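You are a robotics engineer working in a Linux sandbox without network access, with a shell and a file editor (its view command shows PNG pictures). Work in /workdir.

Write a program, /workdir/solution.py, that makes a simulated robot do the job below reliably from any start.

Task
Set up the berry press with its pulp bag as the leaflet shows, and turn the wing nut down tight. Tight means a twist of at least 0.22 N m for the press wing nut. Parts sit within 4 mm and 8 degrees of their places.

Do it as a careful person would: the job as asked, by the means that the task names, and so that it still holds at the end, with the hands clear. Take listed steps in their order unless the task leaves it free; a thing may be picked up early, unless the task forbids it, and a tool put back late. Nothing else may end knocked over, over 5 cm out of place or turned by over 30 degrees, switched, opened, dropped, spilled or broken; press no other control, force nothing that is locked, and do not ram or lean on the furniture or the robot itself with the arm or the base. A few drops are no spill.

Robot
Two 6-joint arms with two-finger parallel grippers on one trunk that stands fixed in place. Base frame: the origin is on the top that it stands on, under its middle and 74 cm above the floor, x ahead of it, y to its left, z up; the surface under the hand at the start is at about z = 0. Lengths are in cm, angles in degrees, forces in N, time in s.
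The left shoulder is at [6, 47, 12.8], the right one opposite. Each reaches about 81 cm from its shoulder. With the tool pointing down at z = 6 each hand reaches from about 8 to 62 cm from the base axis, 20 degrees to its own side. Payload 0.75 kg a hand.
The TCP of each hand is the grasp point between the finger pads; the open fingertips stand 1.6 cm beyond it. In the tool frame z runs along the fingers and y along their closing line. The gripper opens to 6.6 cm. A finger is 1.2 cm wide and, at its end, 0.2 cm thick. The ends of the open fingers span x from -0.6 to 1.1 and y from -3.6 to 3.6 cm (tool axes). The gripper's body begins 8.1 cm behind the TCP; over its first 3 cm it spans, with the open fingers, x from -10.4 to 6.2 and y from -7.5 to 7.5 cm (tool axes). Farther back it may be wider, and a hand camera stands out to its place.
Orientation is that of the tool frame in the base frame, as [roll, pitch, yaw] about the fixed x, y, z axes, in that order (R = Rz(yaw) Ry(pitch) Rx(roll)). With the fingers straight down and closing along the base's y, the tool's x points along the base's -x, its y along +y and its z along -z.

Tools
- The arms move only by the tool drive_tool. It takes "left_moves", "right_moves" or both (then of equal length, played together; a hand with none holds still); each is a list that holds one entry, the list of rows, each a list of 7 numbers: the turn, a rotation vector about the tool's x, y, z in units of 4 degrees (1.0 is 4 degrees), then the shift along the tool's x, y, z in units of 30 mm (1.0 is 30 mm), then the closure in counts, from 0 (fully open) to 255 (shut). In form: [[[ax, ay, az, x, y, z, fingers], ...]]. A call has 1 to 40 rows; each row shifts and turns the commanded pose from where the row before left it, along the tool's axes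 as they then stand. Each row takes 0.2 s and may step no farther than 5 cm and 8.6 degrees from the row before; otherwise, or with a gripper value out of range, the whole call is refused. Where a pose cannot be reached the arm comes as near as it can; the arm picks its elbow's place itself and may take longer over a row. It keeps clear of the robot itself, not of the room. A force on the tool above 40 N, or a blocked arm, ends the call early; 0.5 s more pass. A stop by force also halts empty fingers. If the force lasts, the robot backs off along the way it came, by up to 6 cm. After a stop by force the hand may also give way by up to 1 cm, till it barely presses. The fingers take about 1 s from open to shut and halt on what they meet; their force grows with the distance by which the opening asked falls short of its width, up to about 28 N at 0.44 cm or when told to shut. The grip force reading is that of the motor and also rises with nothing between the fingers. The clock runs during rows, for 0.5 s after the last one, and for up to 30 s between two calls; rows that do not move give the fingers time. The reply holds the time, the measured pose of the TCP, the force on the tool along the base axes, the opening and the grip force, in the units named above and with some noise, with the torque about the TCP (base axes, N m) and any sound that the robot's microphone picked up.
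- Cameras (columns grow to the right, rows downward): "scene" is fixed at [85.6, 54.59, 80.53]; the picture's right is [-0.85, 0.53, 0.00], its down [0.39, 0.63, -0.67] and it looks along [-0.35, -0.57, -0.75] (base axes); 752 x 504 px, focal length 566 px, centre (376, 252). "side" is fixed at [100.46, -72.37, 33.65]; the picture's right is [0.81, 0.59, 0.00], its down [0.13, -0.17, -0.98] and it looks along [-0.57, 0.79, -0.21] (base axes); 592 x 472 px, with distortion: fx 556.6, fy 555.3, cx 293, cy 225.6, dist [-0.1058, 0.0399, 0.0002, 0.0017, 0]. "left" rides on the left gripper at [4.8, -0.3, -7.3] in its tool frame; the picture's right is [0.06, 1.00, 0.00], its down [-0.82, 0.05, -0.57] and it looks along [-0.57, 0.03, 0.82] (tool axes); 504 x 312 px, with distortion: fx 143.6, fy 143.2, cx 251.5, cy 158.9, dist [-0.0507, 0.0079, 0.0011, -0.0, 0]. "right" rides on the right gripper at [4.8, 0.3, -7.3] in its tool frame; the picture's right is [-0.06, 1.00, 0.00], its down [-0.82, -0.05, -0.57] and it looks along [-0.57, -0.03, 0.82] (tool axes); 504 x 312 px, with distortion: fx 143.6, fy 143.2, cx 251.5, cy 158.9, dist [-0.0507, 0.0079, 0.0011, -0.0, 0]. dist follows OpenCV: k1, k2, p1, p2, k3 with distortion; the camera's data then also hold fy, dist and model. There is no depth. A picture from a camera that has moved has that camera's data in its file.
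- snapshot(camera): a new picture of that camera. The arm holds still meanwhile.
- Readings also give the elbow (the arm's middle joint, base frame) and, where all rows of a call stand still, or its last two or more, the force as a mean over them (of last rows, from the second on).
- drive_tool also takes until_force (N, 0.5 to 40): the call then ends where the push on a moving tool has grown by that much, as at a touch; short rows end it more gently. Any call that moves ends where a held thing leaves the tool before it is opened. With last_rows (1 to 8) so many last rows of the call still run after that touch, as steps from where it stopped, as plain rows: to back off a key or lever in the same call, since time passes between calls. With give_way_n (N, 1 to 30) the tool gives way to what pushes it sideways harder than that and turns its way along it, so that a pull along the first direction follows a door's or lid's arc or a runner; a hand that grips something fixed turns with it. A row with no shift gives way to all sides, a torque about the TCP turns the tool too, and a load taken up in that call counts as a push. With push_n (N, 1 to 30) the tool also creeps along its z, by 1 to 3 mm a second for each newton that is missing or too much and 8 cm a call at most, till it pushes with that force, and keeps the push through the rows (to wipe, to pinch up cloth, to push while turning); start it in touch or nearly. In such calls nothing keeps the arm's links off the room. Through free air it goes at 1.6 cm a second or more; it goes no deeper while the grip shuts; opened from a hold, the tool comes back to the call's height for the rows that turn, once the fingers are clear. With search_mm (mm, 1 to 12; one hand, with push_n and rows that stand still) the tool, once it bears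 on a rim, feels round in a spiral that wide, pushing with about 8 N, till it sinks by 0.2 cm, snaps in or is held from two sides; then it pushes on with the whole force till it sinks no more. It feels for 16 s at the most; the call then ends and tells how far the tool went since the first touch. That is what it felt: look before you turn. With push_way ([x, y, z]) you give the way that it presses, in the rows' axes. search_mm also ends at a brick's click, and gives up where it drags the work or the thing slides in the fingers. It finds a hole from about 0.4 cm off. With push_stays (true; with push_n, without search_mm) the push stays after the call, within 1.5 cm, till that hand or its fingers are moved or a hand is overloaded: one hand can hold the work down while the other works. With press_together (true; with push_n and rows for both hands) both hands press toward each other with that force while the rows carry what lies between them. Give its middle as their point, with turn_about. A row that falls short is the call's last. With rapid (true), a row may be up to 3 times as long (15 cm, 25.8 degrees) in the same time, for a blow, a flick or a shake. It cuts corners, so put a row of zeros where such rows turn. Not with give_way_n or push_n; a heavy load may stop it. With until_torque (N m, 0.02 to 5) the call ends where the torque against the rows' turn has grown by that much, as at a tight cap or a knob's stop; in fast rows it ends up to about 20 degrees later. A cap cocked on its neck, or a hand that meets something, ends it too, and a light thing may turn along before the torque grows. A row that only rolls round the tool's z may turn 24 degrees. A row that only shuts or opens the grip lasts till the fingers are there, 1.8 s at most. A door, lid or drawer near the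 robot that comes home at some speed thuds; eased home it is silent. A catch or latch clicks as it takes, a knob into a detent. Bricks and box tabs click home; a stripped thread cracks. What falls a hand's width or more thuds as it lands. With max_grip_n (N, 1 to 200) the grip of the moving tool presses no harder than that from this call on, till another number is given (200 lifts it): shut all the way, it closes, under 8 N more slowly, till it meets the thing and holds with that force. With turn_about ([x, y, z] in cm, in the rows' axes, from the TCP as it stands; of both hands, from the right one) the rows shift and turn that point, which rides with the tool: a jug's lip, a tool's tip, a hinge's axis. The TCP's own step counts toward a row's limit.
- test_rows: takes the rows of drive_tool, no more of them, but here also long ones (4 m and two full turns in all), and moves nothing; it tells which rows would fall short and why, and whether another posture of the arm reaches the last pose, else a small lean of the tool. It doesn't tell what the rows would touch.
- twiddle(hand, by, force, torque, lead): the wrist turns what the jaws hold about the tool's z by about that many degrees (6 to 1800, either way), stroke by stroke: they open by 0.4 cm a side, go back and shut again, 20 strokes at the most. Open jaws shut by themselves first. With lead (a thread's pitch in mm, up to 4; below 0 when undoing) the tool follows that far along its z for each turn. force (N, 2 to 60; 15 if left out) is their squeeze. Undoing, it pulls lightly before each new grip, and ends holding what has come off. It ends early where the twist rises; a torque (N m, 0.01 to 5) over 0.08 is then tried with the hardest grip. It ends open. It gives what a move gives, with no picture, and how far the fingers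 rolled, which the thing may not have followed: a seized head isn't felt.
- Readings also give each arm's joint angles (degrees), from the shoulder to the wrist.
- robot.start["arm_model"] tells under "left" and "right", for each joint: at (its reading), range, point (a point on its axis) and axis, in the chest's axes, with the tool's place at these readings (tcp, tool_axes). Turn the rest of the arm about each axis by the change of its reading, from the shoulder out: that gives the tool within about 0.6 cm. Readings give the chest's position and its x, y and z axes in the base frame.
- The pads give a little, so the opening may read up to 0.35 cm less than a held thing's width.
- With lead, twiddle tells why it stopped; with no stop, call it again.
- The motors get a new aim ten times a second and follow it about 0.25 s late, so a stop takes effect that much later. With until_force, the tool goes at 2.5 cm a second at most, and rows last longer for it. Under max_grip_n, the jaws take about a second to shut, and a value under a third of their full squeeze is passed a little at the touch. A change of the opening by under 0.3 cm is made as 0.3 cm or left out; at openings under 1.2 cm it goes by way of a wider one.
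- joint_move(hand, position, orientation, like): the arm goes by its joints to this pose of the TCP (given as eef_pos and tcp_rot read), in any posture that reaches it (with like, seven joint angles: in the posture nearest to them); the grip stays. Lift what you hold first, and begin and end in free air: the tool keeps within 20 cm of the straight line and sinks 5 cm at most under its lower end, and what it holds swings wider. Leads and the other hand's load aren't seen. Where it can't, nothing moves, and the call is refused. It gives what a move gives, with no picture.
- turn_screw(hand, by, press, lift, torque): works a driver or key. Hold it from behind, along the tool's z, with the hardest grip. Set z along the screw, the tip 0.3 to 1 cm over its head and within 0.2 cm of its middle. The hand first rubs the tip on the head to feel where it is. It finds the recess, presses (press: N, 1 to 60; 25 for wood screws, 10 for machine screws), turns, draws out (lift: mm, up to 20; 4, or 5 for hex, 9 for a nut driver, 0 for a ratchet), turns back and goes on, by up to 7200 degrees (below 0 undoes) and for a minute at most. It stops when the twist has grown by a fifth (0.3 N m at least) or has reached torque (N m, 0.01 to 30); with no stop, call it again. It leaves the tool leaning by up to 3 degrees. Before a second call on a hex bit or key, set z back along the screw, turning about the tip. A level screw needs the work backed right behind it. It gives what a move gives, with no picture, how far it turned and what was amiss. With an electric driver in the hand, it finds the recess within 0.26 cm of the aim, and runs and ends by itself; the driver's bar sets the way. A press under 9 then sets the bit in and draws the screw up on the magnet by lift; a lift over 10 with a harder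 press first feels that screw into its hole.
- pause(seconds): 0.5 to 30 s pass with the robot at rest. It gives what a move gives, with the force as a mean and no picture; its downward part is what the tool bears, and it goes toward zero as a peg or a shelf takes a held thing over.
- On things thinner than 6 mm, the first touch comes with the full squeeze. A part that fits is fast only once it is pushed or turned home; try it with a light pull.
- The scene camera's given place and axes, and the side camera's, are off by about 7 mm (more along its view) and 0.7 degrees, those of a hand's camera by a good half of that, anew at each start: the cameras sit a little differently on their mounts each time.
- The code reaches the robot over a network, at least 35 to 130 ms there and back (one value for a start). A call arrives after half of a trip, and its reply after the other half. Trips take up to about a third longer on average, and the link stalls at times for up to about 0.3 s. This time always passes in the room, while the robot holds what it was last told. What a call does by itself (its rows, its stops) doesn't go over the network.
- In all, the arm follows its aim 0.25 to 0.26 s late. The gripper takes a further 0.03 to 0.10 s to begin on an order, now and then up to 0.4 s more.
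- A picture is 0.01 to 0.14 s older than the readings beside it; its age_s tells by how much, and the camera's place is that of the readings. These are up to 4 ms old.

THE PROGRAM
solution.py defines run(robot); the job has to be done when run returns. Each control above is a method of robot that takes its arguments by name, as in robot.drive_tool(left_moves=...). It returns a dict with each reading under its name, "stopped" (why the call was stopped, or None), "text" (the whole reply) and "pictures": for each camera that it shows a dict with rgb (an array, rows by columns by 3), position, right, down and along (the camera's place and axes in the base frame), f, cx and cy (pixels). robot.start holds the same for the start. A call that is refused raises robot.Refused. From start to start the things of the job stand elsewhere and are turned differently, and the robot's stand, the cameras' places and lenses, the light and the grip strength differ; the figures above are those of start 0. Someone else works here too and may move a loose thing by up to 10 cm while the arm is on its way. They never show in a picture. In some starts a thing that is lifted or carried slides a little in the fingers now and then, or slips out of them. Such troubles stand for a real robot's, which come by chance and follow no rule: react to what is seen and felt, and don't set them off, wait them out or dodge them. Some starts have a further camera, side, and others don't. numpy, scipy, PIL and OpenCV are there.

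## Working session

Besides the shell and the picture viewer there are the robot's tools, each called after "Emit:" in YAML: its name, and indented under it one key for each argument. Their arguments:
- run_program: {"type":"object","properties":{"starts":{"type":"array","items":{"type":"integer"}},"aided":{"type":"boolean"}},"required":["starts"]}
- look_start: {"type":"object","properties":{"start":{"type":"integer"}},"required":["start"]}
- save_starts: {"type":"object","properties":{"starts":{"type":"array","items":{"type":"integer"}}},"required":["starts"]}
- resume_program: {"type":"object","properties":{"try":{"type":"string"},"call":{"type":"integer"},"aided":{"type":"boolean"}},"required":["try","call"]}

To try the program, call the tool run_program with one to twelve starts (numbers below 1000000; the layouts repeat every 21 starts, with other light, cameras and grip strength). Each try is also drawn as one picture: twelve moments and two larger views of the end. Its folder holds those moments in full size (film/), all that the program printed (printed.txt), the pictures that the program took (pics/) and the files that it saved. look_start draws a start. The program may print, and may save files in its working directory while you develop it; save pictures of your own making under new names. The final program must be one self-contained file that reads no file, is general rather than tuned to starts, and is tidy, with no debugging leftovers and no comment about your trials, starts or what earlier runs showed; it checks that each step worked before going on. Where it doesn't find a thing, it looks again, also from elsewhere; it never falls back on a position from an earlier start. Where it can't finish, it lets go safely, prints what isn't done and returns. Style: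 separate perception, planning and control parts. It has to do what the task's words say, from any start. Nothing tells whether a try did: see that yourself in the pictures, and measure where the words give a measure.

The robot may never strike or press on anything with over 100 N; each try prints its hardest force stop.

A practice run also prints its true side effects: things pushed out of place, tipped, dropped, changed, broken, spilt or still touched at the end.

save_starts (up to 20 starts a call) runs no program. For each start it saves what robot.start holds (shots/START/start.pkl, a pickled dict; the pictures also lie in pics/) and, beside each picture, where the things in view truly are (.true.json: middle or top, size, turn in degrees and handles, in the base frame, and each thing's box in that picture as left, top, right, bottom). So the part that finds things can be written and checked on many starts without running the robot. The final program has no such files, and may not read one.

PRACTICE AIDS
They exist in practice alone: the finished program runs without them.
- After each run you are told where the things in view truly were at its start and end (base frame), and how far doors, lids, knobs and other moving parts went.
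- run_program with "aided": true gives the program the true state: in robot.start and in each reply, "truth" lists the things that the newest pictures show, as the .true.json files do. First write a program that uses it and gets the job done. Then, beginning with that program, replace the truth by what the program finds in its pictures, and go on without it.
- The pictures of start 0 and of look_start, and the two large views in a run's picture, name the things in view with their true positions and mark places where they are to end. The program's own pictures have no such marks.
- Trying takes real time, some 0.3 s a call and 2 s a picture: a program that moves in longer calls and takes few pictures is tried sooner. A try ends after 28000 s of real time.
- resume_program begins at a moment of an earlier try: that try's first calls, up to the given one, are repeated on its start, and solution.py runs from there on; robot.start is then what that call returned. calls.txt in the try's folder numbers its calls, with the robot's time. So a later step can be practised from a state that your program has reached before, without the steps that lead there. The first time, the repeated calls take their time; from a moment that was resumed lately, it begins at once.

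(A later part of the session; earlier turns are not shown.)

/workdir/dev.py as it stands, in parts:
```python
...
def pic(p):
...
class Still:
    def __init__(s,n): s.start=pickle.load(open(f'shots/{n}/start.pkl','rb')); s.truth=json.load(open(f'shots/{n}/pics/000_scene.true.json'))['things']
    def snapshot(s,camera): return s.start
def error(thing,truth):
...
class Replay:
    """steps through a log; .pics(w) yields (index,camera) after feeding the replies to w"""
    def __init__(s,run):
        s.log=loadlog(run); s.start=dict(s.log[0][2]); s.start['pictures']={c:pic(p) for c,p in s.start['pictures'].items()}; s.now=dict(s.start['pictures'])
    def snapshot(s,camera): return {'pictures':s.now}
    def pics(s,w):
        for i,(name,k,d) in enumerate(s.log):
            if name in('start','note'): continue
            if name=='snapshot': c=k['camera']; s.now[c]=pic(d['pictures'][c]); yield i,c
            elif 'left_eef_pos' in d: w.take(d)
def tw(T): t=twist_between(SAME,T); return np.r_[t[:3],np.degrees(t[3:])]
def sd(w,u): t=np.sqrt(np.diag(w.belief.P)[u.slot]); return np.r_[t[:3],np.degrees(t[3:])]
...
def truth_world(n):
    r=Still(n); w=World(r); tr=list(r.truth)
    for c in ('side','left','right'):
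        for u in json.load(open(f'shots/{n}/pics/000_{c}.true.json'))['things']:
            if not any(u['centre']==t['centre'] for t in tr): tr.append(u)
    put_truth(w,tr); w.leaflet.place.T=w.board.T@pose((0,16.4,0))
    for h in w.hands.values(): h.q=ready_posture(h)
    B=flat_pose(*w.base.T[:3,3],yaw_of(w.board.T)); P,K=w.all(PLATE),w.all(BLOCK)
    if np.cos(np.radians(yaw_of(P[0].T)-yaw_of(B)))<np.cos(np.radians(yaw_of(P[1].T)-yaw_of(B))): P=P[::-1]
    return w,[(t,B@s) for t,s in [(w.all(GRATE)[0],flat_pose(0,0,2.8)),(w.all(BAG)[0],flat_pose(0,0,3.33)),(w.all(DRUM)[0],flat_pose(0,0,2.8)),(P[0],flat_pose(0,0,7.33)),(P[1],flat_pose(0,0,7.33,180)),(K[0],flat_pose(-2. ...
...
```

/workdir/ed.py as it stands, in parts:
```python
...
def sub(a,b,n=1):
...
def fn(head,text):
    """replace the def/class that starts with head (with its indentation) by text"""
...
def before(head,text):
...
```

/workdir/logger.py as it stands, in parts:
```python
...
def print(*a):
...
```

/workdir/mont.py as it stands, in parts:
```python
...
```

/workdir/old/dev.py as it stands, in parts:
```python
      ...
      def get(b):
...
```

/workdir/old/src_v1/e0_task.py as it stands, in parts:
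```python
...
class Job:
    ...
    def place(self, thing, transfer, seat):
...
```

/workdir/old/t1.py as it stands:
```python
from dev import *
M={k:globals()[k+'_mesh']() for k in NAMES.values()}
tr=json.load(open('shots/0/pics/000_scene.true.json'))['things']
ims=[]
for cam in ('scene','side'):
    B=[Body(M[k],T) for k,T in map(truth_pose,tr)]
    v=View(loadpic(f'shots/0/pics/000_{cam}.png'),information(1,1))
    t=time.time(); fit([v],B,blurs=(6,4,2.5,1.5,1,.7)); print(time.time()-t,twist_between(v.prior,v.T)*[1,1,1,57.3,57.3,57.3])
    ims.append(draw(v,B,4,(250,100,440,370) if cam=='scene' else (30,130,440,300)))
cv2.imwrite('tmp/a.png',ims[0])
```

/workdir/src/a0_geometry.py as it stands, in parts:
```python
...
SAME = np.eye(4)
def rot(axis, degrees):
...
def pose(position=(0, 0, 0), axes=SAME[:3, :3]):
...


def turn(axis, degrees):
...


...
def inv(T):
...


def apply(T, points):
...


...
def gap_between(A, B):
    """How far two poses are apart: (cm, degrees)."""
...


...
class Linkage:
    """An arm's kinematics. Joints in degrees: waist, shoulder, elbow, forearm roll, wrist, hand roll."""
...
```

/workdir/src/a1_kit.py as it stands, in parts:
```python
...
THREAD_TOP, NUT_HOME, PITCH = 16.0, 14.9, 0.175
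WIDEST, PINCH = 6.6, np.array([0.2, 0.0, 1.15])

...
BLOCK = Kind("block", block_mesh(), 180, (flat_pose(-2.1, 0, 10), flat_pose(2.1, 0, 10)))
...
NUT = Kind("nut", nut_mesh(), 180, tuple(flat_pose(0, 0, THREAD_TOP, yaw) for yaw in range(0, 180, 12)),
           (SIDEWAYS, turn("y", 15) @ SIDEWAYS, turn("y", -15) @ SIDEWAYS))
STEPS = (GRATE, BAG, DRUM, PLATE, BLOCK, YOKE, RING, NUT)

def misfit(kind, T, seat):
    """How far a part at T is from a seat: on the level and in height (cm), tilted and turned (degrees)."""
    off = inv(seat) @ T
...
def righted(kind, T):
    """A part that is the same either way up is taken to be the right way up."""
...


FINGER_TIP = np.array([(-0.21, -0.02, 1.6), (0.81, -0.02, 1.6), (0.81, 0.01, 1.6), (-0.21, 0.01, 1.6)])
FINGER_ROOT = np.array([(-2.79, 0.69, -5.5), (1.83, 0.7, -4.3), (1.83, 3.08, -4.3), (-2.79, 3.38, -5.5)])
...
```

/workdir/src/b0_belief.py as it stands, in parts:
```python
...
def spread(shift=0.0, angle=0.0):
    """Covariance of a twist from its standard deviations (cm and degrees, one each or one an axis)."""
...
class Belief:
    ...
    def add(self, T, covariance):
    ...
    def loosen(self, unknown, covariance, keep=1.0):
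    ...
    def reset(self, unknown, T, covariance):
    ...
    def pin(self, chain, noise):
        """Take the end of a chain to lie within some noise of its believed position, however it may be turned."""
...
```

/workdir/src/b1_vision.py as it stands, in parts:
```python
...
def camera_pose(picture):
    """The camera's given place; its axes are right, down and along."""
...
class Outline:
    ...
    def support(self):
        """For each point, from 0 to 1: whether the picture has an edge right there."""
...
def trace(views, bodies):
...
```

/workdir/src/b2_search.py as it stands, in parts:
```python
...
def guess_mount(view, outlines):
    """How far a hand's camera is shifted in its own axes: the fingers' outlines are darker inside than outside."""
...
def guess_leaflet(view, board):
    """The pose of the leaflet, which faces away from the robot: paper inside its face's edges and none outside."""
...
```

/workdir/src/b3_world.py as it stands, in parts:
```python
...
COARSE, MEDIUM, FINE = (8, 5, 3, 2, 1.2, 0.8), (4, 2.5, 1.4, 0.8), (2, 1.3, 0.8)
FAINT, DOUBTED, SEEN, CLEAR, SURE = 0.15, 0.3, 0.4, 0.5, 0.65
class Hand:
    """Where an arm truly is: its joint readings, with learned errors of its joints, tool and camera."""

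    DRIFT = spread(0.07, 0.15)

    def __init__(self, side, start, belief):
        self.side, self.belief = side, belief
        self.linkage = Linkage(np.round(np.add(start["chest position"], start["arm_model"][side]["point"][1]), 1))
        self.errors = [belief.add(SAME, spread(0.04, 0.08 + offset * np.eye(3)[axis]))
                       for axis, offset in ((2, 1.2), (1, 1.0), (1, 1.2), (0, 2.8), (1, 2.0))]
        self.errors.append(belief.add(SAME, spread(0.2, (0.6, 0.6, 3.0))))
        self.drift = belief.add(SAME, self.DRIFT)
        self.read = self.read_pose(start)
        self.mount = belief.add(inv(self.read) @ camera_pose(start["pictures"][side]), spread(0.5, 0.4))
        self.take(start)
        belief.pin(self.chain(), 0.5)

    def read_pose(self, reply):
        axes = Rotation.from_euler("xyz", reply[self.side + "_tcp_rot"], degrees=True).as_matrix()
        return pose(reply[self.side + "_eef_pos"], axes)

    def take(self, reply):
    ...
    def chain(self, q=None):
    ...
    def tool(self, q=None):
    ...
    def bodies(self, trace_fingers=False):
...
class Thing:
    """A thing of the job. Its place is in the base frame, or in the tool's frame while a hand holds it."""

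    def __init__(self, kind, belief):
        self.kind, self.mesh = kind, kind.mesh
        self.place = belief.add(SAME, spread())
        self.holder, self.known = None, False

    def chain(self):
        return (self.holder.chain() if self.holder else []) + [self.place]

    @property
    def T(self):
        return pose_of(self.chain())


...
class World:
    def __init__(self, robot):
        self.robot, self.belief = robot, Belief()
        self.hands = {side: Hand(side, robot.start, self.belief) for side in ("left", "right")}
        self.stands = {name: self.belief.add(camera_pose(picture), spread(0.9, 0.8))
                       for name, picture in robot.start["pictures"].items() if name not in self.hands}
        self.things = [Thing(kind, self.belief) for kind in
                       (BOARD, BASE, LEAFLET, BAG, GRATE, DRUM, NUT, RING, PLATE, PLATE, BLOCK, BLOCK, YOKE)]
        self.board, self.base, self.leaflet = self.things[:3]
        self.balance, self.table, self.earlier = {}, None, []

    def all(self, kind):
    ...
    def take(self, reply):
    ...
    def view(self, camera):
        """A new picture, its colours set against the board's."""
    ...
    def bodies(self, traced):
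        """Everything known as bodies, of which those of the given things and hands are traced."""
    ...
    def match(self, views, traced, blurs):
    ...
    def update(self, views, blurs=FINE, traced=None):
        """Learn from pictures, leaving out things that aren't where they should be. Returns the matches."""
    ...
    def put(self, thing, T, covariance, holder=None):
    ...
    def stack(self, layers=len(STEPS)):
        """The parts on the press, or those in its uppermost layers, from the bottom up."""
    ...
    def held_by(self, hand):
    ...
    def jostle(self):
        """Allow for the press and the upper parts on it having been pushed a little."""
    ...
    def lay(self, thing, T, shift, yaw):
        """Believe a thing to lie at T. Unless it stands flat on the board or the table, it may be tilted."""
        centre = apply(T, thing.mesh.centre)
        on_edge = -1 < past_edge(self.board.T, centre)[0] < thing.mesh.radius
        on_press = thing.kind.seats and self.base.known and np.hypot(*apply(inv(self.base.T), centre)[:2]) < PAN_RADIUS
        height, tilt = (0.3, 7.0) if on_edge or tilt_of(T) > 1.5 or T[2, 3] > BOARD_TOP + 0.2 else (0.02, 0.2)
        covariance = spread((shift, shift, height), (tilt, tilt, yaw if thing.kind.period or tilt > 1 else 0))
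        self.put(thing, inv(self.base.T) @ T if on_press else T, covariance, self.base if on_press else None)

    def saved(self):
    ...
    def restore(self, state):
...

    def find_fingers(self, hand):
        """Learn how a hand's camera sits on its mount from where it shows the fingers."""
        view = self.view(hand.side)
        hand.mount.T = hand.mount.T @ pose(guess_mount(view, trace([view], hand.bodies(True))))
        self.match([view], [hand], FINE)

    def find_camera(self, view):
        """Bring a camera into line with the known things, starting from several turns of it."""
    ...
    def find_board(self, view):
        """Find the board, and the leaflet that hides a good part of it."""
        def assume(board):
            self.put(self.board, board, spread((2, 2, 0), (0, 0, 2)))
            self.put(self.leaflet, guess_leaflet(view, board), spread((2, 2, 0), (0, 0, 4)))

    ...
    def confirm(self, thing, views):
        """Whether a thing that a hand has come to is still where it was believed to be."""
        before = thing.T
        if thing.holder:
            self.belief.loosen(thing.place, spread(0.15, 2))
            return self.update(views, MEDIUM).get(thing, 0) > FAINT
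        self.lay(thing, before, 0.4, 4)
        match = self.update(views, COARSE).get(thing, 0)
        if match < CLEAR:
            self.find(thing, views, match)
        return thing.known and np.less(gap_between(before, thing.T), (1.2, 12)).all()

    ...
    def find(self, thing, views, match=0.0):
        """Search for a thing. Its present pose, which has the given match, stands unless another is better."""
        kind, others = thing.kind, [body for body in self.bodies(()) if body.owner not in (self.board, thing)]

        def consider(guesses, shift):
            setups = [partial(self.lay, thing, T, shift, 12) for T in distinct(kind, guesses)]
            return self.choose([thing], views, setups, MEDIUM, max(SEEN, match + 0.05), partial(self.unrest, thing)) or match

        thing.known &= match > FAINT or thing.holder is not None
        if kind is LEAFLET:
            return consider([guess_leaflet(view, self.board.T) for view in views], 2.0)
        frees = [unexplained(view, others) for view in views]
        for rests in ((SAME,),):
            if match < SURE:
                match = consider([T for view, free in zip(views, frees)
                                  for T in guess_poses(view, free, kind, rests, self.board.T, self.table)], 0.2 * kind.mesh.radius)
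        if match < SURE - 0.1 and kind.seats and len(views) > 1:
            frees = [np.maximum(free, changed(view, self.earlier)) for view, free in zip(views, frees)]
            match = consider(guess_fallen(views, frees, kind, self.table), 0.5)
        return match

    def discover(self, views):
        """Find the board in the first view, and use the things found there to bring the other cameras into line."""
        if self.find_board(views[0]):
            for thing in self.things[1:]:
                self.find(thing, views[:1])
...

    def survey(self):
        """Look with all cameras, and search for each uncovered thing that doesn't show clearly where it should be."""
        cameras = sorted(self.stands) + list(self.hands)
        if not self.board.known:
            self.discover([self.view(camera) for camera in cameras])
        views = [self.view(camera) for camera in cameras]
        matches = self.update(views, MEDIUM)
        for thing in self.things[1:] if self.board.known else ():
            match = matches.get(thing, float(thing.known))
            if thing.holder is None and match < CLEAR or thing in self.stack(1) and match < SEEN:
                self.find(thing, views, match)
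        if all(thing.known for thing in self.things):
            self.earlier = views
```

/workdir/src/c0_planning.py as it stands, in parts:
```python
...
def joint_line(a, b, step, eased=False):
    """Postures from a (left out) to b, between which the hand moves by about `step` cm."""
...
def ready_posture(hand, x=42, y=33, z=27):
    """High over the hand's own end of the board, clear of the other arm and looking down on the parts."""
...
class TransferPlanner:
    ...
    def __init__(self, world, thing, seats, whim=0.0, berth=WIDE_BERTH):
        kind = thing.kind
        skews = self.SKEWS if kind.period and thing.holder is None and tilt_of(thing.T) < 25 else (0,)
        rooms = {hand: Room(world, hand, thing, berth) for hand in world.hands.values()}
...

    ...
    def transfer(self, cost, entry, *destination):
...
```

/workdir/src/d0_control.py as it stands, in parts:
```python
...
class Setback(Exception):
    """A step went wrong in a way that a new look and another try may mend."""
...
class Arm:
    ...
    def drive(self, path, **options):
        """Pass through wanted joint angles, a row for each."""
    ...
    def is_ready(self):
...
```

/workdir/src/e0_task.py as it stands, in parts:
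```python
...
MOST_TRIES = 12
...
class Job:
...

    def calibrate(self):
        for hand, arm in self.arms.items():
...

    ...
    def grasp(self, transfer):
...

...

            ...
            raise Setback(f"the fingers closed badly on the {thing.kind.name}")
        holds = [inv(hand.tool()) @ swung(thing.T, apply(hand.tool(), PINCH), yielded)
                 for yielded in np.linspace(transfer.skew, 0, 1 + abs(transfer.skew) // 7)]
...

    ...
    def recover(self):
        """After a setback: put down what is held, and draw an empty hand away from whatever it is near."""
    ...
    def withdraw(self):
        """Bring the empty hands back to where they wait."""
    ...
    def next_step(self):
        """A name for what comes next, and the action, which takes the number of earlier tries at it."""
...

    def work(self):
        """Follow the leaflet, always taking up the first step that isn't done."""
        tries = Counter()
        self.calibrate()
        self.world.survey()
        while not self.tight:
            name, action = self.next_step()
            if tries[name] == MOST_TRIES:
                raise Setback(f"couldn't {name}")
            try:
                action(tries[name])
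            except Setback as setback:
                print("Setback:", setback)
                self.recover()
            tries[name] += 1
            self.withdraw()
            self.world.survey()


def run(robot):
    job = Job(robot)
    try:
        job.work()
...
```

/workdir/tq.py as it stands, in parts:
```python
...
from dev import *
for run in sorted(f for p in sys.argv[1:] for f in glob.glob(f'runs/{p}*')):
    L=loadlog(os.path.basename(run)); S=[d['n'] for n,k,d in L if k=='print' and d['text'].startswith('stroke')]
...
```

View /workdir/tmp/a.png

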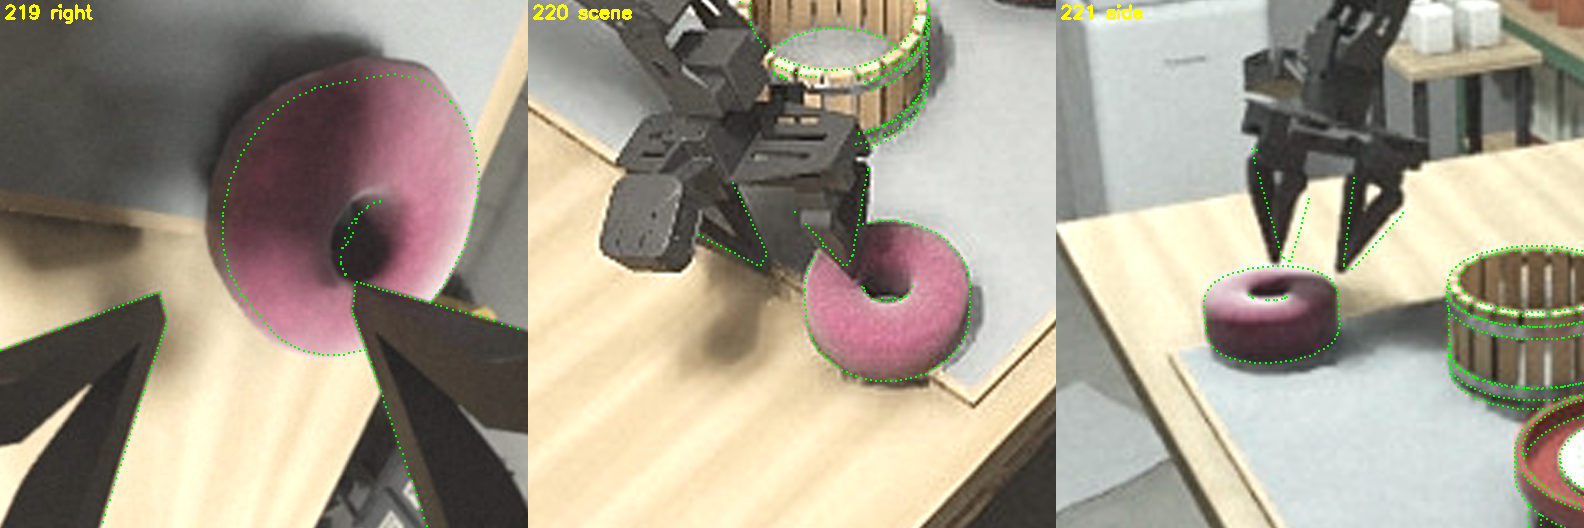

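```bash
cd /workdir && export OMP_NUM_THREADS=1 OPENBLAS_NUM_THREADS=1 && cat > t13.py <<'E'
"""t13.py runs upto [code]: replay the looks of a log; at each first look after a travel: predicted sd, innovation and what is left of it"""
from dev import *
if len(sys.argv)>3: exec(sys.argv[3])
for run in sum([sorted(glob.glob(f'runs/{p}')) for p in sys.argv[1].split(',')],[]):
    r=Replay(os.path.basename(run)); w=World(r); done=set(); V={}; old=None; o=''; lastq={}; tag=''; R=[]
    for name,k,d in r.log[1:]:
        if d['n']>int(sys.argv[2]): break
        if name=='snapshot':
            c=k['camera']; r.now[c]=pic(d['pictures'][c])
            if c=='scene': truth=d['truth']
            if w.board.known: V[d['n']]=w.view(c); continue
            if c in w.hands and c not in done: w.find_fingers(w.hands[c])
            if 'scene' in done and c=='right': w.survey(); n0=d['n']+4; o+=f' base {error(w.base,truth)[:2]} sd {sd(w,w.base.place)[:2]}'
            done.add(c)
        elif name!='note' and 'left_eef_pos' in d: w.take(d)
        elif k=='print':
            tag=d['text']
            if tag.startswith(('release','stroke')): w.jostle()
        elif k=='look' and d['n']>=n0:
            L=d['things']
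            if old:
                for t,(T,known,holder,m),(T0,k0,h0,_) in zip(w.things,L,old):
                    if not known: t.known=False; t.holder=None
                    elif holder: w.put(t,inv(d['hands'][holder][0])@T,spread(.25,4),w.hands[holder])
                    elif h0 or not k0 or gap_between(T,T0)[0]>1: w.lay(t,w.base.T@inv(L[1][0])@T,.4,4)
                views=[V[v[0]] for v in d['views']]; h=w.hands.get(d['views'][0][1]); new=h and gap_between(lastq.get(h,SAME),h.read)[0]>8
                for x in w.hands.values(): lastq[x]=x.read
                if new:
                    t=min((t for t in w.things[1:] if t.known and t.holder is None and t is not w.leaflet),key=lambda t:np.linalg.norm((apply(t.T,t.mesh.centre)-h.tool()[:3,3])[:2]))
                    w.lay(t,t.T,.4,4) if t is not w.base else 0
                    rel=lambda: h.tool()[:3,3]-apply(t.T,t.mesh.centre); p0=rel(); st=w.saved()
                    w.belief.loosen(h.drift,spread(.8,1)); w.match(views,w.things,COARSE); p2=rel(); w.restore(st)
                w.update(views,COARSE if new and t is not w.base else MEDIUM)
                if new: R.append((np.linalg.norm(p2-p0),np.linalg.norm(p2-rel()))); o+=f' {h.side[0]}{t.kind.name[:3]} {R[-1][0]*100:.0f}>{R[-1][1]*100:.0f}'*int(R[-1][0]>.3 or R[-1][1]>.15)
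            old=L
    print(run[14:],o,'end',error(w.base,truth)[:2],'rms',np.sqrt(np.mean(np.square(R),0)),flush=True)
E
(timeout 570 python t13.py '035_start18,035_start20,034_start17' 520 > tmp/a.txt & timeout 570 python t13.py '034_start1,034_start16,032_start10' 450 > tmp/b.txt; wait; cat tmp/a.txt tmp/b.txt | tr -s ' ')
```

```text
18 base [-0.43 0.78] sd [0.15 0.15] rgra 118>3 lgra 76>2 lgra 52>1 lbas 50>27 rbag 47>4 rdru 56>4 end [-0.1 0.39] rms [0.47 0.08]
20 base [ 0.22 -0.85] sd [0.15 0.15] rgra 106>6 rbas 45>11 lbas 34>2 lbas 40>2 lblo 37>2 end [ 0.43 -0.3 ] rms [0.36 0.06]
17 base [-0.18 0.77] sd [0.14 0.15] rgra 104>19 rbag 46>20 lpla 37>1 lpla 268>261 end [0.26 0.6 ] rms [0.72 0.64]
1 base [-0.05 -0.3 ] sd [0.15 0.15] rgra 31>2 rbag 81>7 lpla 44>4 lbas 37>5 lpla 31>1 end [ 0.03 -0.26] rms [0.31 0.04]
16 base [ 0.64 -0.15] sd [0.15 0.15] rbas 55>21 rbag 37>8 lbas 30>4 lblo 46>6 end [ 0.26 -0.45] rms [0.29 0.08]
10 base [-0.27 -0.11] sd [0.15 0.15] rgra 55>1 rbag 34>12 lpla 38>8 end [-0.07 0.01] rms [0.23 0.06]
```

```bash
cd /workdir && export OMP_NUM_THREADS=1 OPENBLAS_NUM_THREADS=1 && python t13.py '035_start18' 15 "
def wrapf(n):
    f=getattr(World,n)
    def g(w,*a,**k):
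        r=f(w,*a,**k)
        if n!='find' or a[0].kind in (BASE,YOKE): print(n,w.stands['scene'].T[:2,3],'board',error(w.board,truth)[[0,1,3]],sd(w,w.board.place)[[0,1,5]],[np.round([sd(w,u)[3:].max() for u in h.errors],2) for h in w.hands.values()])
        return r
    setattr(World,n,g)
for n in ('find_board','find','find_camera','update'): wrapf(n)
" | tr -s ' '
```

```text
find_board [116.8 -90.49] board [-0.62 0.81 0.01] [1.18 1.09 0.61] [array([1.04, 0.78, 0.93, 2.04, 1.45, 3. ]), array([1.04, 0.79, 0.92, 2.02, 1.46, 3. ])]
find [116.74 -90.51] board [-0.5 0.89 -0.04] [1. 0.94 0.52] [array([1.04, 0.78, 0.93, 2.04, 1.45, 3. ]), array([1.04, 0.79, 0.92, 2.02, 1.46, 3. ])]
find [116.4 -90.29] board [-0.75 1.16 -0.16] [0.24 0.26 0.33] [array([1.04, 0.78, 0.93, 2.04, 1.45, 3. ]), array([1.04, 0.79, 0.92, 2.02, 1.46, 3. ])]
find_camera [115.96 -90.85] board [-0.78 1.13 -0.29] [0.23 0.23 0.27] [array([1.04, 0.78, 0.93, 2.04, 1.45, 3. ]), array([1.04, 0.79, 0.92, 2.02, 1.46, 3. ])]
find_camera [116.19 -91. ] board [-0.63 0.86 -0.17] [0.21 0.21 0.26] [array([0.59, 0.54, 0.73, 0.71, 0.77, 0.78]), array([1.04, 0.79, 0.92, 2.02, 1.46, 3. ])]
find_camera [116.78 -90.9 ] board [-0.42 0.71 0.07] [0.18 0.19 0.22] [array([0.58, 0.54, 0.73, 0.71, 0.76, 0.76]), array([0.6 , 0.56, 0.74, 0.74, 0.78, 0.82])]
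update [116.8 -90.85] board [-0.41 0.7 0.07] [0.18 0.18 0.22] [array([0.57, 0.54, 0.73, 0.71, 0.76, 0.75]), array([0.59, 0.56, 0.73, 0.74, 0.77, 0.81])]
find [116.62 -90.93] board [-0.44 0.74 -0.02] [0.18 0.18 0.2 ] [array([0.57, 0.53, 0.72, 0.71, 0.76, 0.75]), array([0.59, 0.55, 0.73, 0.74, 0.77, 0.8 ])]
find [116.49 -91.04] board [-0.43 0.78 -0.12] [0.15 0.15 0.19] [array([0.55, 0.52, 0.71, 0.71, 0.75, 0.72]), array([0.57, 0.54, 0.72, 0.73, 0.76, 0.78])]
18 base [-0.43 0.78] sd [0.15 0.15] end [-0.43 0.78] rms nan
numpy/_core/fromnumeric.py:3860: RuntimeWarning: Mean of empty slice.
  return _methods._mean(a, axis=axis, dtype=dtype,
numpy/_core/_methods.py:144: RuntimeWarning: invalid value encountered in scalar divide
  ret = ret.dtype.type(ret / rcount)
```

```bash
cd /workdir && export OMP_NUM_THREADS=1 OPENBLAS_NUM_THREADS=1 && cat > tmp/e.py <<'E'
import sys; sys.path.insert(0,'/workdir')
from ed import *
sub('''"""A thing of the job. Its place is in the base frame, or in the tool's frame while a hand holds it."""''','''"""A thing of the job. Its place is in the axes of its holder: the board, the press's base or a hand."""''')
sub('''        self.put(thing, inv(self.base.T) @ T if on_press else T, covariance, self.base if on_press else None)
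''','''        support = self.base if on_press else self.board
        self.put(thing, inv(support.T) @ T, covariance, support)
''')
sub('''self.put(self.leaflet, guess_leaflet(view, board), spread((2, 2, 0), (0, 0, 4)))''','''self.lay(self.leaflet, guess_leaflet(view, board), 2.0, 4)''')
sub('''spread((2, 2, 0), (0, 0, 2))''','''spread((3, 3, 0), (0, 0, 3))''')
sub('''        if thing.holder:
''','''        if thing.holder is not self.board:
''')
sub('''match > FAINT or thing.holder is not None''','''match > FAINT or thing.holder is self.base''')
sub('''if thing.holder is None and match < CLEAR''','''if thing.holder in (None, self.board) and match < CLEAR''')
sub('''kind.period and thing.holder is None and''','''kind.period and thing.holder is world.board and''')
E
python tmp/e.py; grep -n "holder" src/* | grep -v "is hand\|is not hand" | cut -c1-170; sed -i 's/w.leaflet.place.T=w.board.T@pose((0,16.4,0))/w.leaflet.place.T=pose((0,16.4,0))/' dev.py; sed -i 's/t.holder is None and t is not w.leaflet/t.holder is w.board and t is not w.leaflet/' t13.py
(timeout 570 python t13.py '035_start18,035_start20,034_start17' 520 > tmp/a.txt & timeout 570 python t13.py '034_start1,034_start16,032_start10' 450 > tmp/b.txt; wait; cat tmp/a.txt tmp/b.txt | tr -s ' ')
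```

```text
src/b3_world.py:64:    """A thing of the job. Its place is in the axes of its holder: the board, the press's base or a hand."""
src/b3_world.py:69:        self.holder, self.known = None, False
src/b3_world.py:72:        return (self.holder.chain() if self.holder else []) + [self.place]
src/b3_world.py:142:    def put(self, thing, T, covariance, holder=None):
src/b3_world.py:143:        thing.holder, thing.known = holder, True
src/b3_world.py:148:        stack = [[thing for thing in self.all(kind) if thing.holder is self.base] for kind in STEPS]
src/b3_world.py:178:        return self.belief.saved(), [(thing.holder, thing.known) for thing in self.things]
src/b3_world.py:183:            thing.holder, thing.known = flags
src/b3_world.py:220:            setups = [partial(self.put, thing, T, spread(0.25, 5), thing.holder) for T in (*holds, *slid)]
src/b3_world.py:238:        if thing.holder is not self.board:
src/b3_world.py:251:                       if other.known and thing not in (other, other.holder)] + [points[:, 2]], 0).reshape(3, -1)
src/b3_world.py:262:        thing.known &= match > FAINT or thing.holder is self.base
src/b3_world.py:294:            if thing.holder in (None, self.board) and match < CLEAR or thing in self.stack(1) and match < SEEN:
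src/c0_planning.py:258:        skews = self.SKEWS if kind.period and thing.holder is world.board and tilt_of(thing.T) < 25 else (0,)
src/c0_planning.py:260:        self.world, self.thing, self.held = world, thing, thing.holder in rooms
src/c0_planning.py:274:            self.rows.append((rooms[thing.holder], Grip(inv(thing.place.T), thing.holder.width, 0.0)))
src/e0_task.py:96:        if transfer.thing.holder is not transfer.hand:
src/e0_task.py:107:        arm = self.arms[thing.holder]
18 base [0.03 0.06] sd [0.04 0.04] rgra 76>3 lgra 37>6 lbas 31>28 rbag 31>6 rdru 46>5 end [0.06 0.35] rms [0.31 0.09]
20 base [ 0.22 -0.44] sd [0.04 0.03] rgra 95>3 end [0.4 0.24] rms [0.26 0.05]
17 base [0.28 0.21] sd [0.03 0.03] rgra 79>3 rbag 24>20 lpla 234>252 end [0.46 0.5 ] rms [0.61 0.61]
1 base [0.56 0.15] sd [0.05 0.04] rgra 53>5 rbag 73>2 lpla 43>4 end [ 0.25 -0.36] rms [0.3 0.06]
16 base [0.25 0.06] sd [0.05 0.04] rbas 40>14 rbag 67>15 rbas 24>16 lpla 36>3 lbas 36>6 lblo 43>4 end [ 0.1 -0.49] rms [0.31 0.09]
10 base [0.02 0.03] sd [0.04 0.03] rgra 45>1 lpla 38>5 end [0.03 0.13] rms [0.2 0.06]
```

```bash
cd /workdir && export OMP_NUM_THREADS=1 OPENBLAS_NUM_THREADS=1 && C='Hand.DRIFT=spread(.14,.22)'; (timeout 570 python t13.py '035_start18,035_start20,034_start17' 520 "$C" > tmp/a.txt & timeout 570 python t13.py '034_start1,034_start16,032_start10' 450 "$C" > tmp/b.txt; wait; cat tmp/a.txt tmp/b.txt | tr -s ' '); python tl.py 035_start18 94 216 grate | grep LOOK | cut -c1-130 | head -8
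```

```text
18 base [0.03 0.06] sd [0.04 0.04] rgra 72>1 lgra 33>2 lbas 31>28 rdru 48>2 end [0.03 0.31] rms [0.29 0.08]
20 base [ 0.23 -0.43] sd [0.04 0.03] rgra 94>1 end [0.41 0.15] rms [0.27 0.04]
17 base [0.23 0.25] sd [0.03 0.03] rgra 77>2 rbag 13>22 lpla 245>256 end [0.47 0.49] rms [0.64 0.63]
1 base [0.66 0.11] sd [0.05 0.04] rgra 58>4 rbag 68>2 lpla 41>1 end [ 0.21 -0.3 ] rms [0.32 0.05]
16 base [0.18 0.06] sd [0.04 0.04] rgra 37>1 rbas 40>12 rbag 52>12 lpla 35>2 lbas 44>4 lblo 39>2 end [ 0.09 -0.43] rms [0.3 0.06]
10 base [0.02 0.03] sd [0.04 0.03] rgra 43>1 rbas 9>16 lpla 38>6 end [0.03 0.15] rms [0.2 0.06]
95 LOOK ['left', 'scene', 'side']  grate 0.64 [42.38  4.6  19.56] tilt 0.7 err [-0.33  0.52  0.03  0.   -0.25]
98 LOOK ['left', 'scene', 'side']  grate 0.65 [42.37  4.6  19.56] tilt 0.8 err [-0.34  0.52  0.04  0.   -0.25]
102 LOOK ['left', 'scene', 'side']  grate 0.64 [42.74  4.7  18.54] tilt 0.1 err [-0.36  0.4   0.01  0.    0.1 ]
127 LOOK ['left', 'scene', 'side']  grate 0.63 [42.9   4.63 13.51] tilt 0.5 err [-0.31  0.43 -0.02  0.   -0.52]
204 LOOK ['left', 'scene', 'side']  grate 0.53 [42.61  4.58  3.93] tilt 1.6 err [-0.39  0.42  0.    0.    1.62]
210 LOOK ['left', 'scene', 'side']  grate 0.65 [42.61  4.74  3.78] tilt 0.3 err [-0.28  0.44  0.05  0.    0.33]
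216 LOOK ['scene', 'side', 'left', 'right']  grate 0.73 [42.6   4.71  3.78] tilt 0.3 err [-0.3   0.41  0.05  0.    0.32]
```

```bash
cd /workdir && export OMP_NUM_THREADS=1 OPENBLAS_NUM_THREADS=1 && cat > tmp/e.py <<'E'
import sys; sys.path.insert(0,'/workdir')
from ed import *
sub('''    DRIFT = spread(0.07, 0.15)
''','''    JOINT_ERRORS = [spread(0.04, 0.08 + offset * np.eye(3)[axis])
                    for axis, offset in ((2, 1.2), (1, 1.0), (1, 1.2), (0, 2.8), (1, 2.0))]
    TOOL_ERROR, MOUNT_ERROR, DRIFT = spread(0.2, (0.6, 0.6, 3.0)), spread(0.5, 0.4), spread(0.1, 0.2)
''')
fn('    def __init__(self, side, start, belief','''
    def __init__(self, side, start, belief):
        self.side, self.belief = side, belief
        self.linkage = Linkage(np.round(np.add(start["chest position"], start["arm_model"][side]["point"][1]), 1))
        self.read = self.read_pose(start)
        self.given_mount = inv(self.read) @ camera_pose(start["pictures"][side])
        *self.errors, self.drift, self.mount = (belief.add(SAME, spread()) for _ in range(8))
        self.take(start)

    def forget_errors(self):
        """Go by the readings alone, which tell the tool's position better than its turn."""
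        for error, covariance in zip(self.errors + [self.drift], self.JOINT_ERRORS + [self.TOOL_ERROR, self.DRIFT]):
            self.belief.reset(error, SAME, covariance)
        self.belief.pin(self.chain(), 0.45)
        self.belief.reset(self.mount, self.given_mount, self.MOUNT_ERROR)
''')
fn('    def find_fingers(','''
    def calibrate(self, hand):
        """Learn a hand's errors anew: its camera's from where it shows the fingers, the arm's from the things."""
        hand.forget_errors()
        view = self.view(hand.side)
        hand.mount.T = hand.mount.T @ pose(guess_mount(view, trace([view], hand.bodies(True))))
        self.match([view], [hand], FINE)
        self.find_camera(view)
''')
fn('    def discover(','''
    def discover(self, camera):
        """Find the board with one camera, and use the things that it shows to bring the others into line."""
        view = self.view(camera)
        if self.find_board(view):
            for thing in self.things[1:]:
                self.find(thing, [view])
            for other in self.stands.keys() - {camera}:
                self.find_camera(self.view(other))
            for hand in self.hands.values():
                self.calibrate(hand)
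            for thing in self.things:
                thing.known &= thing in (self.board, self.leaflet)
        return self.board.known
''')
fn('    def survey(','''
    def survey(self):
        """Look with all cameras, and search for each uncovered thing that doesn't show clearly where it should be."""
        views = [self.view(camera) for camera in (*self.stands, *self.hands)]
        matches = self.update(views, MEDIUM)
        for thing in self.things[1:]:
            match = matches.get(thing, float(thing.known))
            if thing.holder in (None, self.board) and match < CLEAR or thing in self.stack(1) and match < SEEN:
                self.find(thing, views, match)
        if all(thing.known for thing in self.things):
            self.earlier = views
''')
sub('''for name, picture in robot.start["pictures"].items() if''','''for name, picture in sorted(robot.start["pictures"].items()) if''')
fn('    def calibrate(self):','''
    def get_ready(self):
        """Move the hands out of the way, and find the board and all that is on it."""
        for hand, arm in self.arms.items():
            arm.drive(joint_line(hand.q, ready_posture(hand), 2.2, eased=True))
        if not any(self.world.discover(camera) for camera in 3 * list(self.world.stands)):
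            raise Setback("the board is out of sight")
        self.world.survey()

    def recalibrate(self):
        for hand, arm in self.arms.items():
            if arm.is_ready() and not self.world.held_by(hand):
                self.world.calibrate(hand)
''')
fn('    def work(','''
    def work(self):
        """Follow the leaflet, always taking up the first step that isn't done."""
        tries, setbacks = Counter(), 0
        self.get_ready()
        while not self.tight:
            name, action = self.next_step()
            if tries[name] == MOST_TRIES:
                raise Setback(f"couldn't {name}")
            try:
                action(tries[name])
                setbacks = 0
            except Setback as setback:
                print("Setback:", setback)
                setbacks += 1
                self.recover()
            tries[name] += 1
            self.withdraw()
            if setbacks and setbacks % 3 == 0:
                self.recalibrate()
            self.world.survey()
''')
sub('''        holds = [inv(hand.tool()) @ swung''','''        if thing.kind is BLOCK and (hand.width > BLOCK_GAUGE) != (transfer.grip.width > BLOCK_GAUGE):
            thing.place.T = rolled_over(thing.place.T)
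        holds = [inv(hand.tool()) @ swung''')
sub('''WIDEST, PINCH = ''','''BLOCK_GAUGE = 1.8  # the fingers read less than this across a block's width and more across its height
WIDEST, PINCH = ''')
before('FINGER_TIP = ','''
def rolled_over(T):
    """The pose of a block that lies on its next side, where it looks much the same."""
    return righted(BLOCK, T @ pose(BLOCK.mesh.centre, rot("y", 90)) @ pose(-BLOCK.mesh.centre))
''')
sub('''RING, NUT)

def misfit''','''RING, NUT)


def misfit''')
E
python tmp/e.py; cat t1.py; grep -n "34" logger.py | cut -c1-120
```

```text
"""t1.py starts [noside]: initial survey on the saved starts"""
from dev import *
ims=[]
for n in eval(sys.argv[1]):
    r=Still(n)
    if 'noside' in sys.argv: r.start['pictures'].pop('side')
    tr=list(r.truth)
    for c in ('side','left','right'): tr+=json.load(open(f'shots/{n}/pics/000_{c}.true.json'))['things']
    w=World(r); t0=time.time()
    for s,h in w.hands.items(): w.find_fingers(h,w.view(s))
    w.survey(); s=''
    if not w.board.known: print(n,'no board'); continue
    V=[w.view(c) for c in r.start['pictures']]; m=w.update(V,MEDIUM); E=[]
    for t in w.things[1:]:
        e=error(t,tr)
        if not t.known: s+=f' {t.kind.name}(MISS)'; continue
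        if m.get(t,0)<.55: s+=f' {t.kind.name} {m.get(t,0):.2f}'
        if e is not None and t is not w.leaflet:
            E.append(np.abs(e))
            if (np.abs(e)>[2.5,2.5,1,6,12]).any(): s+=f' {t.kind.name}(WRONG {np.round(e).astype(int)})'
    print(n,f'{time.time()-t0:.0f}s',np.round(np.max(E,0),1),'baseyaw',round(wrap(yaw_of(w.base.T)-[u for u in tr if 'board' in u['name']][0]['yaw'],180),1),s,flush=True)
    if 'draw' in sys.argv: ims+=[cv2.resize(draw(v,w.bodies(w.things),2),(1000,660),interpolation=cv2.INTER_AREA) for v in V]
if ims: mont(ims[:4],'tmp/a.png',2)
54:    if len(views)>1 and np.any(t._was[0]!=SAME) and LOG[0].n>34: (print if d[0]>1.5 or not t.known else say)(' find',
58:    if len(views)<2 or LOG[0].n<=34 or len(DUMPS)>14: return
67:    if us and len(views)>1 and t.kind.seats and (m<.3 and LOG[0].n>34 or r<.45):
```

```bash
cd /workdir && ls && wc -l src/*.py && cat build.py logger.py t1.py
```

```text
build.py
ck.py
cl.py
dev.py
dr.py
ed.py
el.py
ex10.py
ex11.py
exlib.py
gw.py
jq.py
logger.py
mont.py
mt.py
mv.py
old
pics
raw.py
runs
shots
show.py
sl.py
solution.py
src
start0
t1.py
t10.py
t11.py
t12.py
t13.py
t2.py
t3.py
t4.py
t5.py
t6.py
t7.py
t8.py
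t9.py
tl.py
tmp
tq.py
tr.py
xlib.py
   280 src/a0_geometry.py
   145 src/a1_kit.py
    84 src/b0_belief.py
   228 src/b1_vision.py
   206 src/b2_search.py
   305 src/b3_world.py
   408 src/c0_planning.py
   155 src/d0_control.py
   321 src/e0_task.py
  2132 total
import sys,glob
s=''.join(open(f).read() for f in sorted(glob.glob('src/*.py')))
if 'final' not in sys.argv:
    for f in sys.argv[1:]: s+='\n\n'+open(f).read()
    s+=open('logger.py').read()
compile(s,'solution.py','exec'); open('solution.py','w').write(s)


class Logged:
    """Development only: records every call and reply."""
    def __init__(s,robot):
        s._r=robot; s.start=robot.start; s.Refused=robot.Refused; s._log=[]; s.n=-1; s.truth=[]; s._add('start',{},robot.start)
    def _add(s,name,k,r):
        d={a:b for a,b in r.items() if a not in('pictures','text')}; s.n+=1; d['n']=s.n
        if r.get('stopped') or 'out of reach' in str(r.get('text')) or 'sound' in str(r.get('text')) or 'hear' in str(r.get('text')): d['text']=r['text']
        if r.get('truth'): s.truth=r['truth']
        if name not in('snapshot','start'): d.pop('truth',None)
        d['pictures']={c:{a:(b if a!='rgb' else cv2.imencode('.jpg',b,[cv2.IMWRITE_JPEG_QUALITY,90,cv2.IMWRITE_JPEG_SAMPLING_FACTOR,cv2.IMWRITE_JPEG_SAMPLING_FACTOR_444])[1]) for a,b in p.items()} for c,p in r.get('pictures',{}).items()}
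        s._log.append((name,k,d))
    def note(s,tag,**k): s._log.append(('note',tag,dict(k,n=s.n)))
    def __getattr__(s,name):
        def call(**k):
            r=getattr(s._r,name)(**k); s._add(name,k,r); return r
        return call
    def save(s):
        import pickle
        pickle.dump(s._log,open('log.pkl','wb'))
_run=run; _print=print; LOG=[None]
def print(*a):
    t=' '.join(str(x) for x in a); _print(f'[{LOG[0].n}]',t); LOG[0].note('print',text=t)
def say(*a): LOG[0].note('print',text=' '.join(str(x) for x in a))
def _hook(cls,name,after=None,before=None):
    f=getattr(cls,name)
    def g(self,*a,**k):
        if before: before(self,*a,**k)
        r=f(self,*a,**k)
        if after: after(self,r,*a,**k)
        return r
    setattr(cls,name,g)
def _view(w,v,camera): v.n=LOG[0].n; v.camera=camera
def _update(w,m,views,*a,**k):
    LOG[0].note('look',views=[(v.n,v.camera,v.T) for v in views],things=[(t.T,t.known,getattr(t.holder,'side',None),m.get(t)) for t in w.things],hands={s:(h.tool(),h.width) for s,h in w.hands.items()})
def _drive(a,r,*x,**k):
    LOG[0].note('drive',side=a.side,want=a.hand.tool(a.wanted),tool=a.hand.tool(),leads=a.leads.copy(),held=[t.T for t in a.world.things if t.holder is a.hand])
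_hook(World,'view',_view); _hook(World,'update',_update); _hook(Arm,'drive',_drive)
for _n in [n for n in vars(Job) if n in ('grasp','carry','survey','recover','release','lower','tighten')]:
    _hook(Job,_n,before=lambda s,*a,_n=_n,**k: say(_n,*[x.kind.name for x in a[:2] if isinstance(x,Thing)],*[f'{x.thing.kind.name} {x.hand.side} cost {x.cost:.1f} skew {x.skew} {x.support.kind.name}{" AIR"*bool(x.sequel)} lean {180-tilt_of(x.target@x.grip.tool):.0f}' for x in a if isinstance(x,Transfer)]))
_hook(Job,'stroke',lambda j,r,*a: say('stroke',round(r,2),'z',round(apply(inv(j.world.base.T),a[1].nut.T[:3,3])[2],2)))
def run(robot):
    np.set_printoptions(precision=2,suppress=True,linewidth=190,legacy='1.25')
    LOG[0]=robot=Logged(robot)
    try: _run(robot)
    except Exception as e:
        import traceback
        print('CRASH',repr(e)[:300],[f'{f.name}:{f.lineno}' for f in traceback.extract_tb(e.__traceback__) if f.name!='g'][-5:])
    finally: robot.save()
def _find0(w,t,*a): t._was=(t.T,t.known)
def _find1(w,r,t,views,m=0):
    d=gap_between(t._was[0],t.T)
    if len(views)>1 and np.any(t._was[0]!=SAME) and LOG[0].n>34: (print if d[0]>1.5 or not t.known else say)(' find',t.kind.name,t.known,f'was {m:.2f} moved {d[0]:.1f}',np.round(apply(inv(w.base.T),t.T[:3,3]),1),'tilt',round(tilt_of(t.T)))
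_hook(World,'find',_find1,_find0)
def _dump(w,t,views,m=0):
    import pickle
    if len(views)<2 or LOG[0].n<=34 or len(DUMPS)>14: return
    K={id(k):n for n,k in globals().items() if isinstance(k,Kind)}; K.update({id(k.mesh):n+'.mesh' for n,k in globals().items() if isinstance(k,Kind)}); K[id(w.robot)]='None'
    K.update({id(k):n for n,k in globals().items() if n in('World','Thing','Hand','Belief','Unknown','View','Linkage')})
    class P(pickle.Pickler):
        def persistent_id(s,o): return K.get(id(o))
    DUMPS.append(1); P(open(f'find_{LOG[0].n}_{t.kind.name}.pkl','wb')).dump((w,t,views,m,[d['truth'] for _,k,d in LOG[0]._log[-12:] if d.get('truth')]))
DUMPS=[]; _hook(World,'find',before=_dump)
def _find2(w,r,t,views,m=0):
    us=[u for _,k,d in LOG[0]._log[-12:] for u in d.get('truth') or [] if t.kind.name in u['name']]
    if us and len(views)>1 and t.kind.seats and (m<.3 and LOG[0].n>34 or r<.45):
        c=apply(t.T,t.mesh.centre); u=min(us,key=lambda u:np.linalg.norm(c-u['centre'])); print(f"    match {r:.2f} err {np.linalg.norm(c-u['centre']):.1f} true tilt {u['tilt']} z {u['centre'][2]}")
_hook(World,'find',_find2)
"""t1.py starts [noside]: initial survey on the saved starts"""
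from dev import *
ims=[]
for n in eval(sys.argv[1]):
    r=Still(n)
    if 'noside' in sys.argv: r.start['pictures'].pop('side')
    tr=list(r.truth)
    for c in ('side','left','right'): tr+=json.load(open(f'shots/{n}/pics/000_{c}.true.json'))['things']
    w=World(r); t0=time.time()
    for s,h in w.hands.items(): w.find_fingers(h,w.view(s))
    w.survey(); s=''
    if not w.board.known: print(n,'no board'); continue
    V=[w.view(c) for c in r.start['pictures']]; m=w.update(V,MEDIUM); E=[]
    for t in w.things[1:]:
        e=error(t,tr)
        if not t.known: s+=f' {t.kind.name}(MISS)'; continue
        if m.get(t,0)<.55: s+=f' {t.kind.name} {m.get(t,0):.2f}'
        if e is not None and t is not w.leaflet:
            E.append(np.abs(e))
            if (np.abs(e)>[2.5,2.5,1,6,12]).any(): s+=f' {t.kind.name}(WRONG {np.round(e).astype(int)})'
    print(n,f'{time.time()-t0:.0f}s',np.round(np.max(E,0),1),'baseyaw',round(wrap(yaw_of(w.base.T)-[u for u in tr if 'board' in u['name']][0]['yaw'],180),1),s,flush=True)
    if 'draw' in sys.argv: ims+=[cv2.resize(draw(v,w.bodies(w.things),2),(1000,660),interpolation=cv2.INTER_AREA) for v in V]
if ims: mont(ims[:4],'tmp/a.png',2)
```

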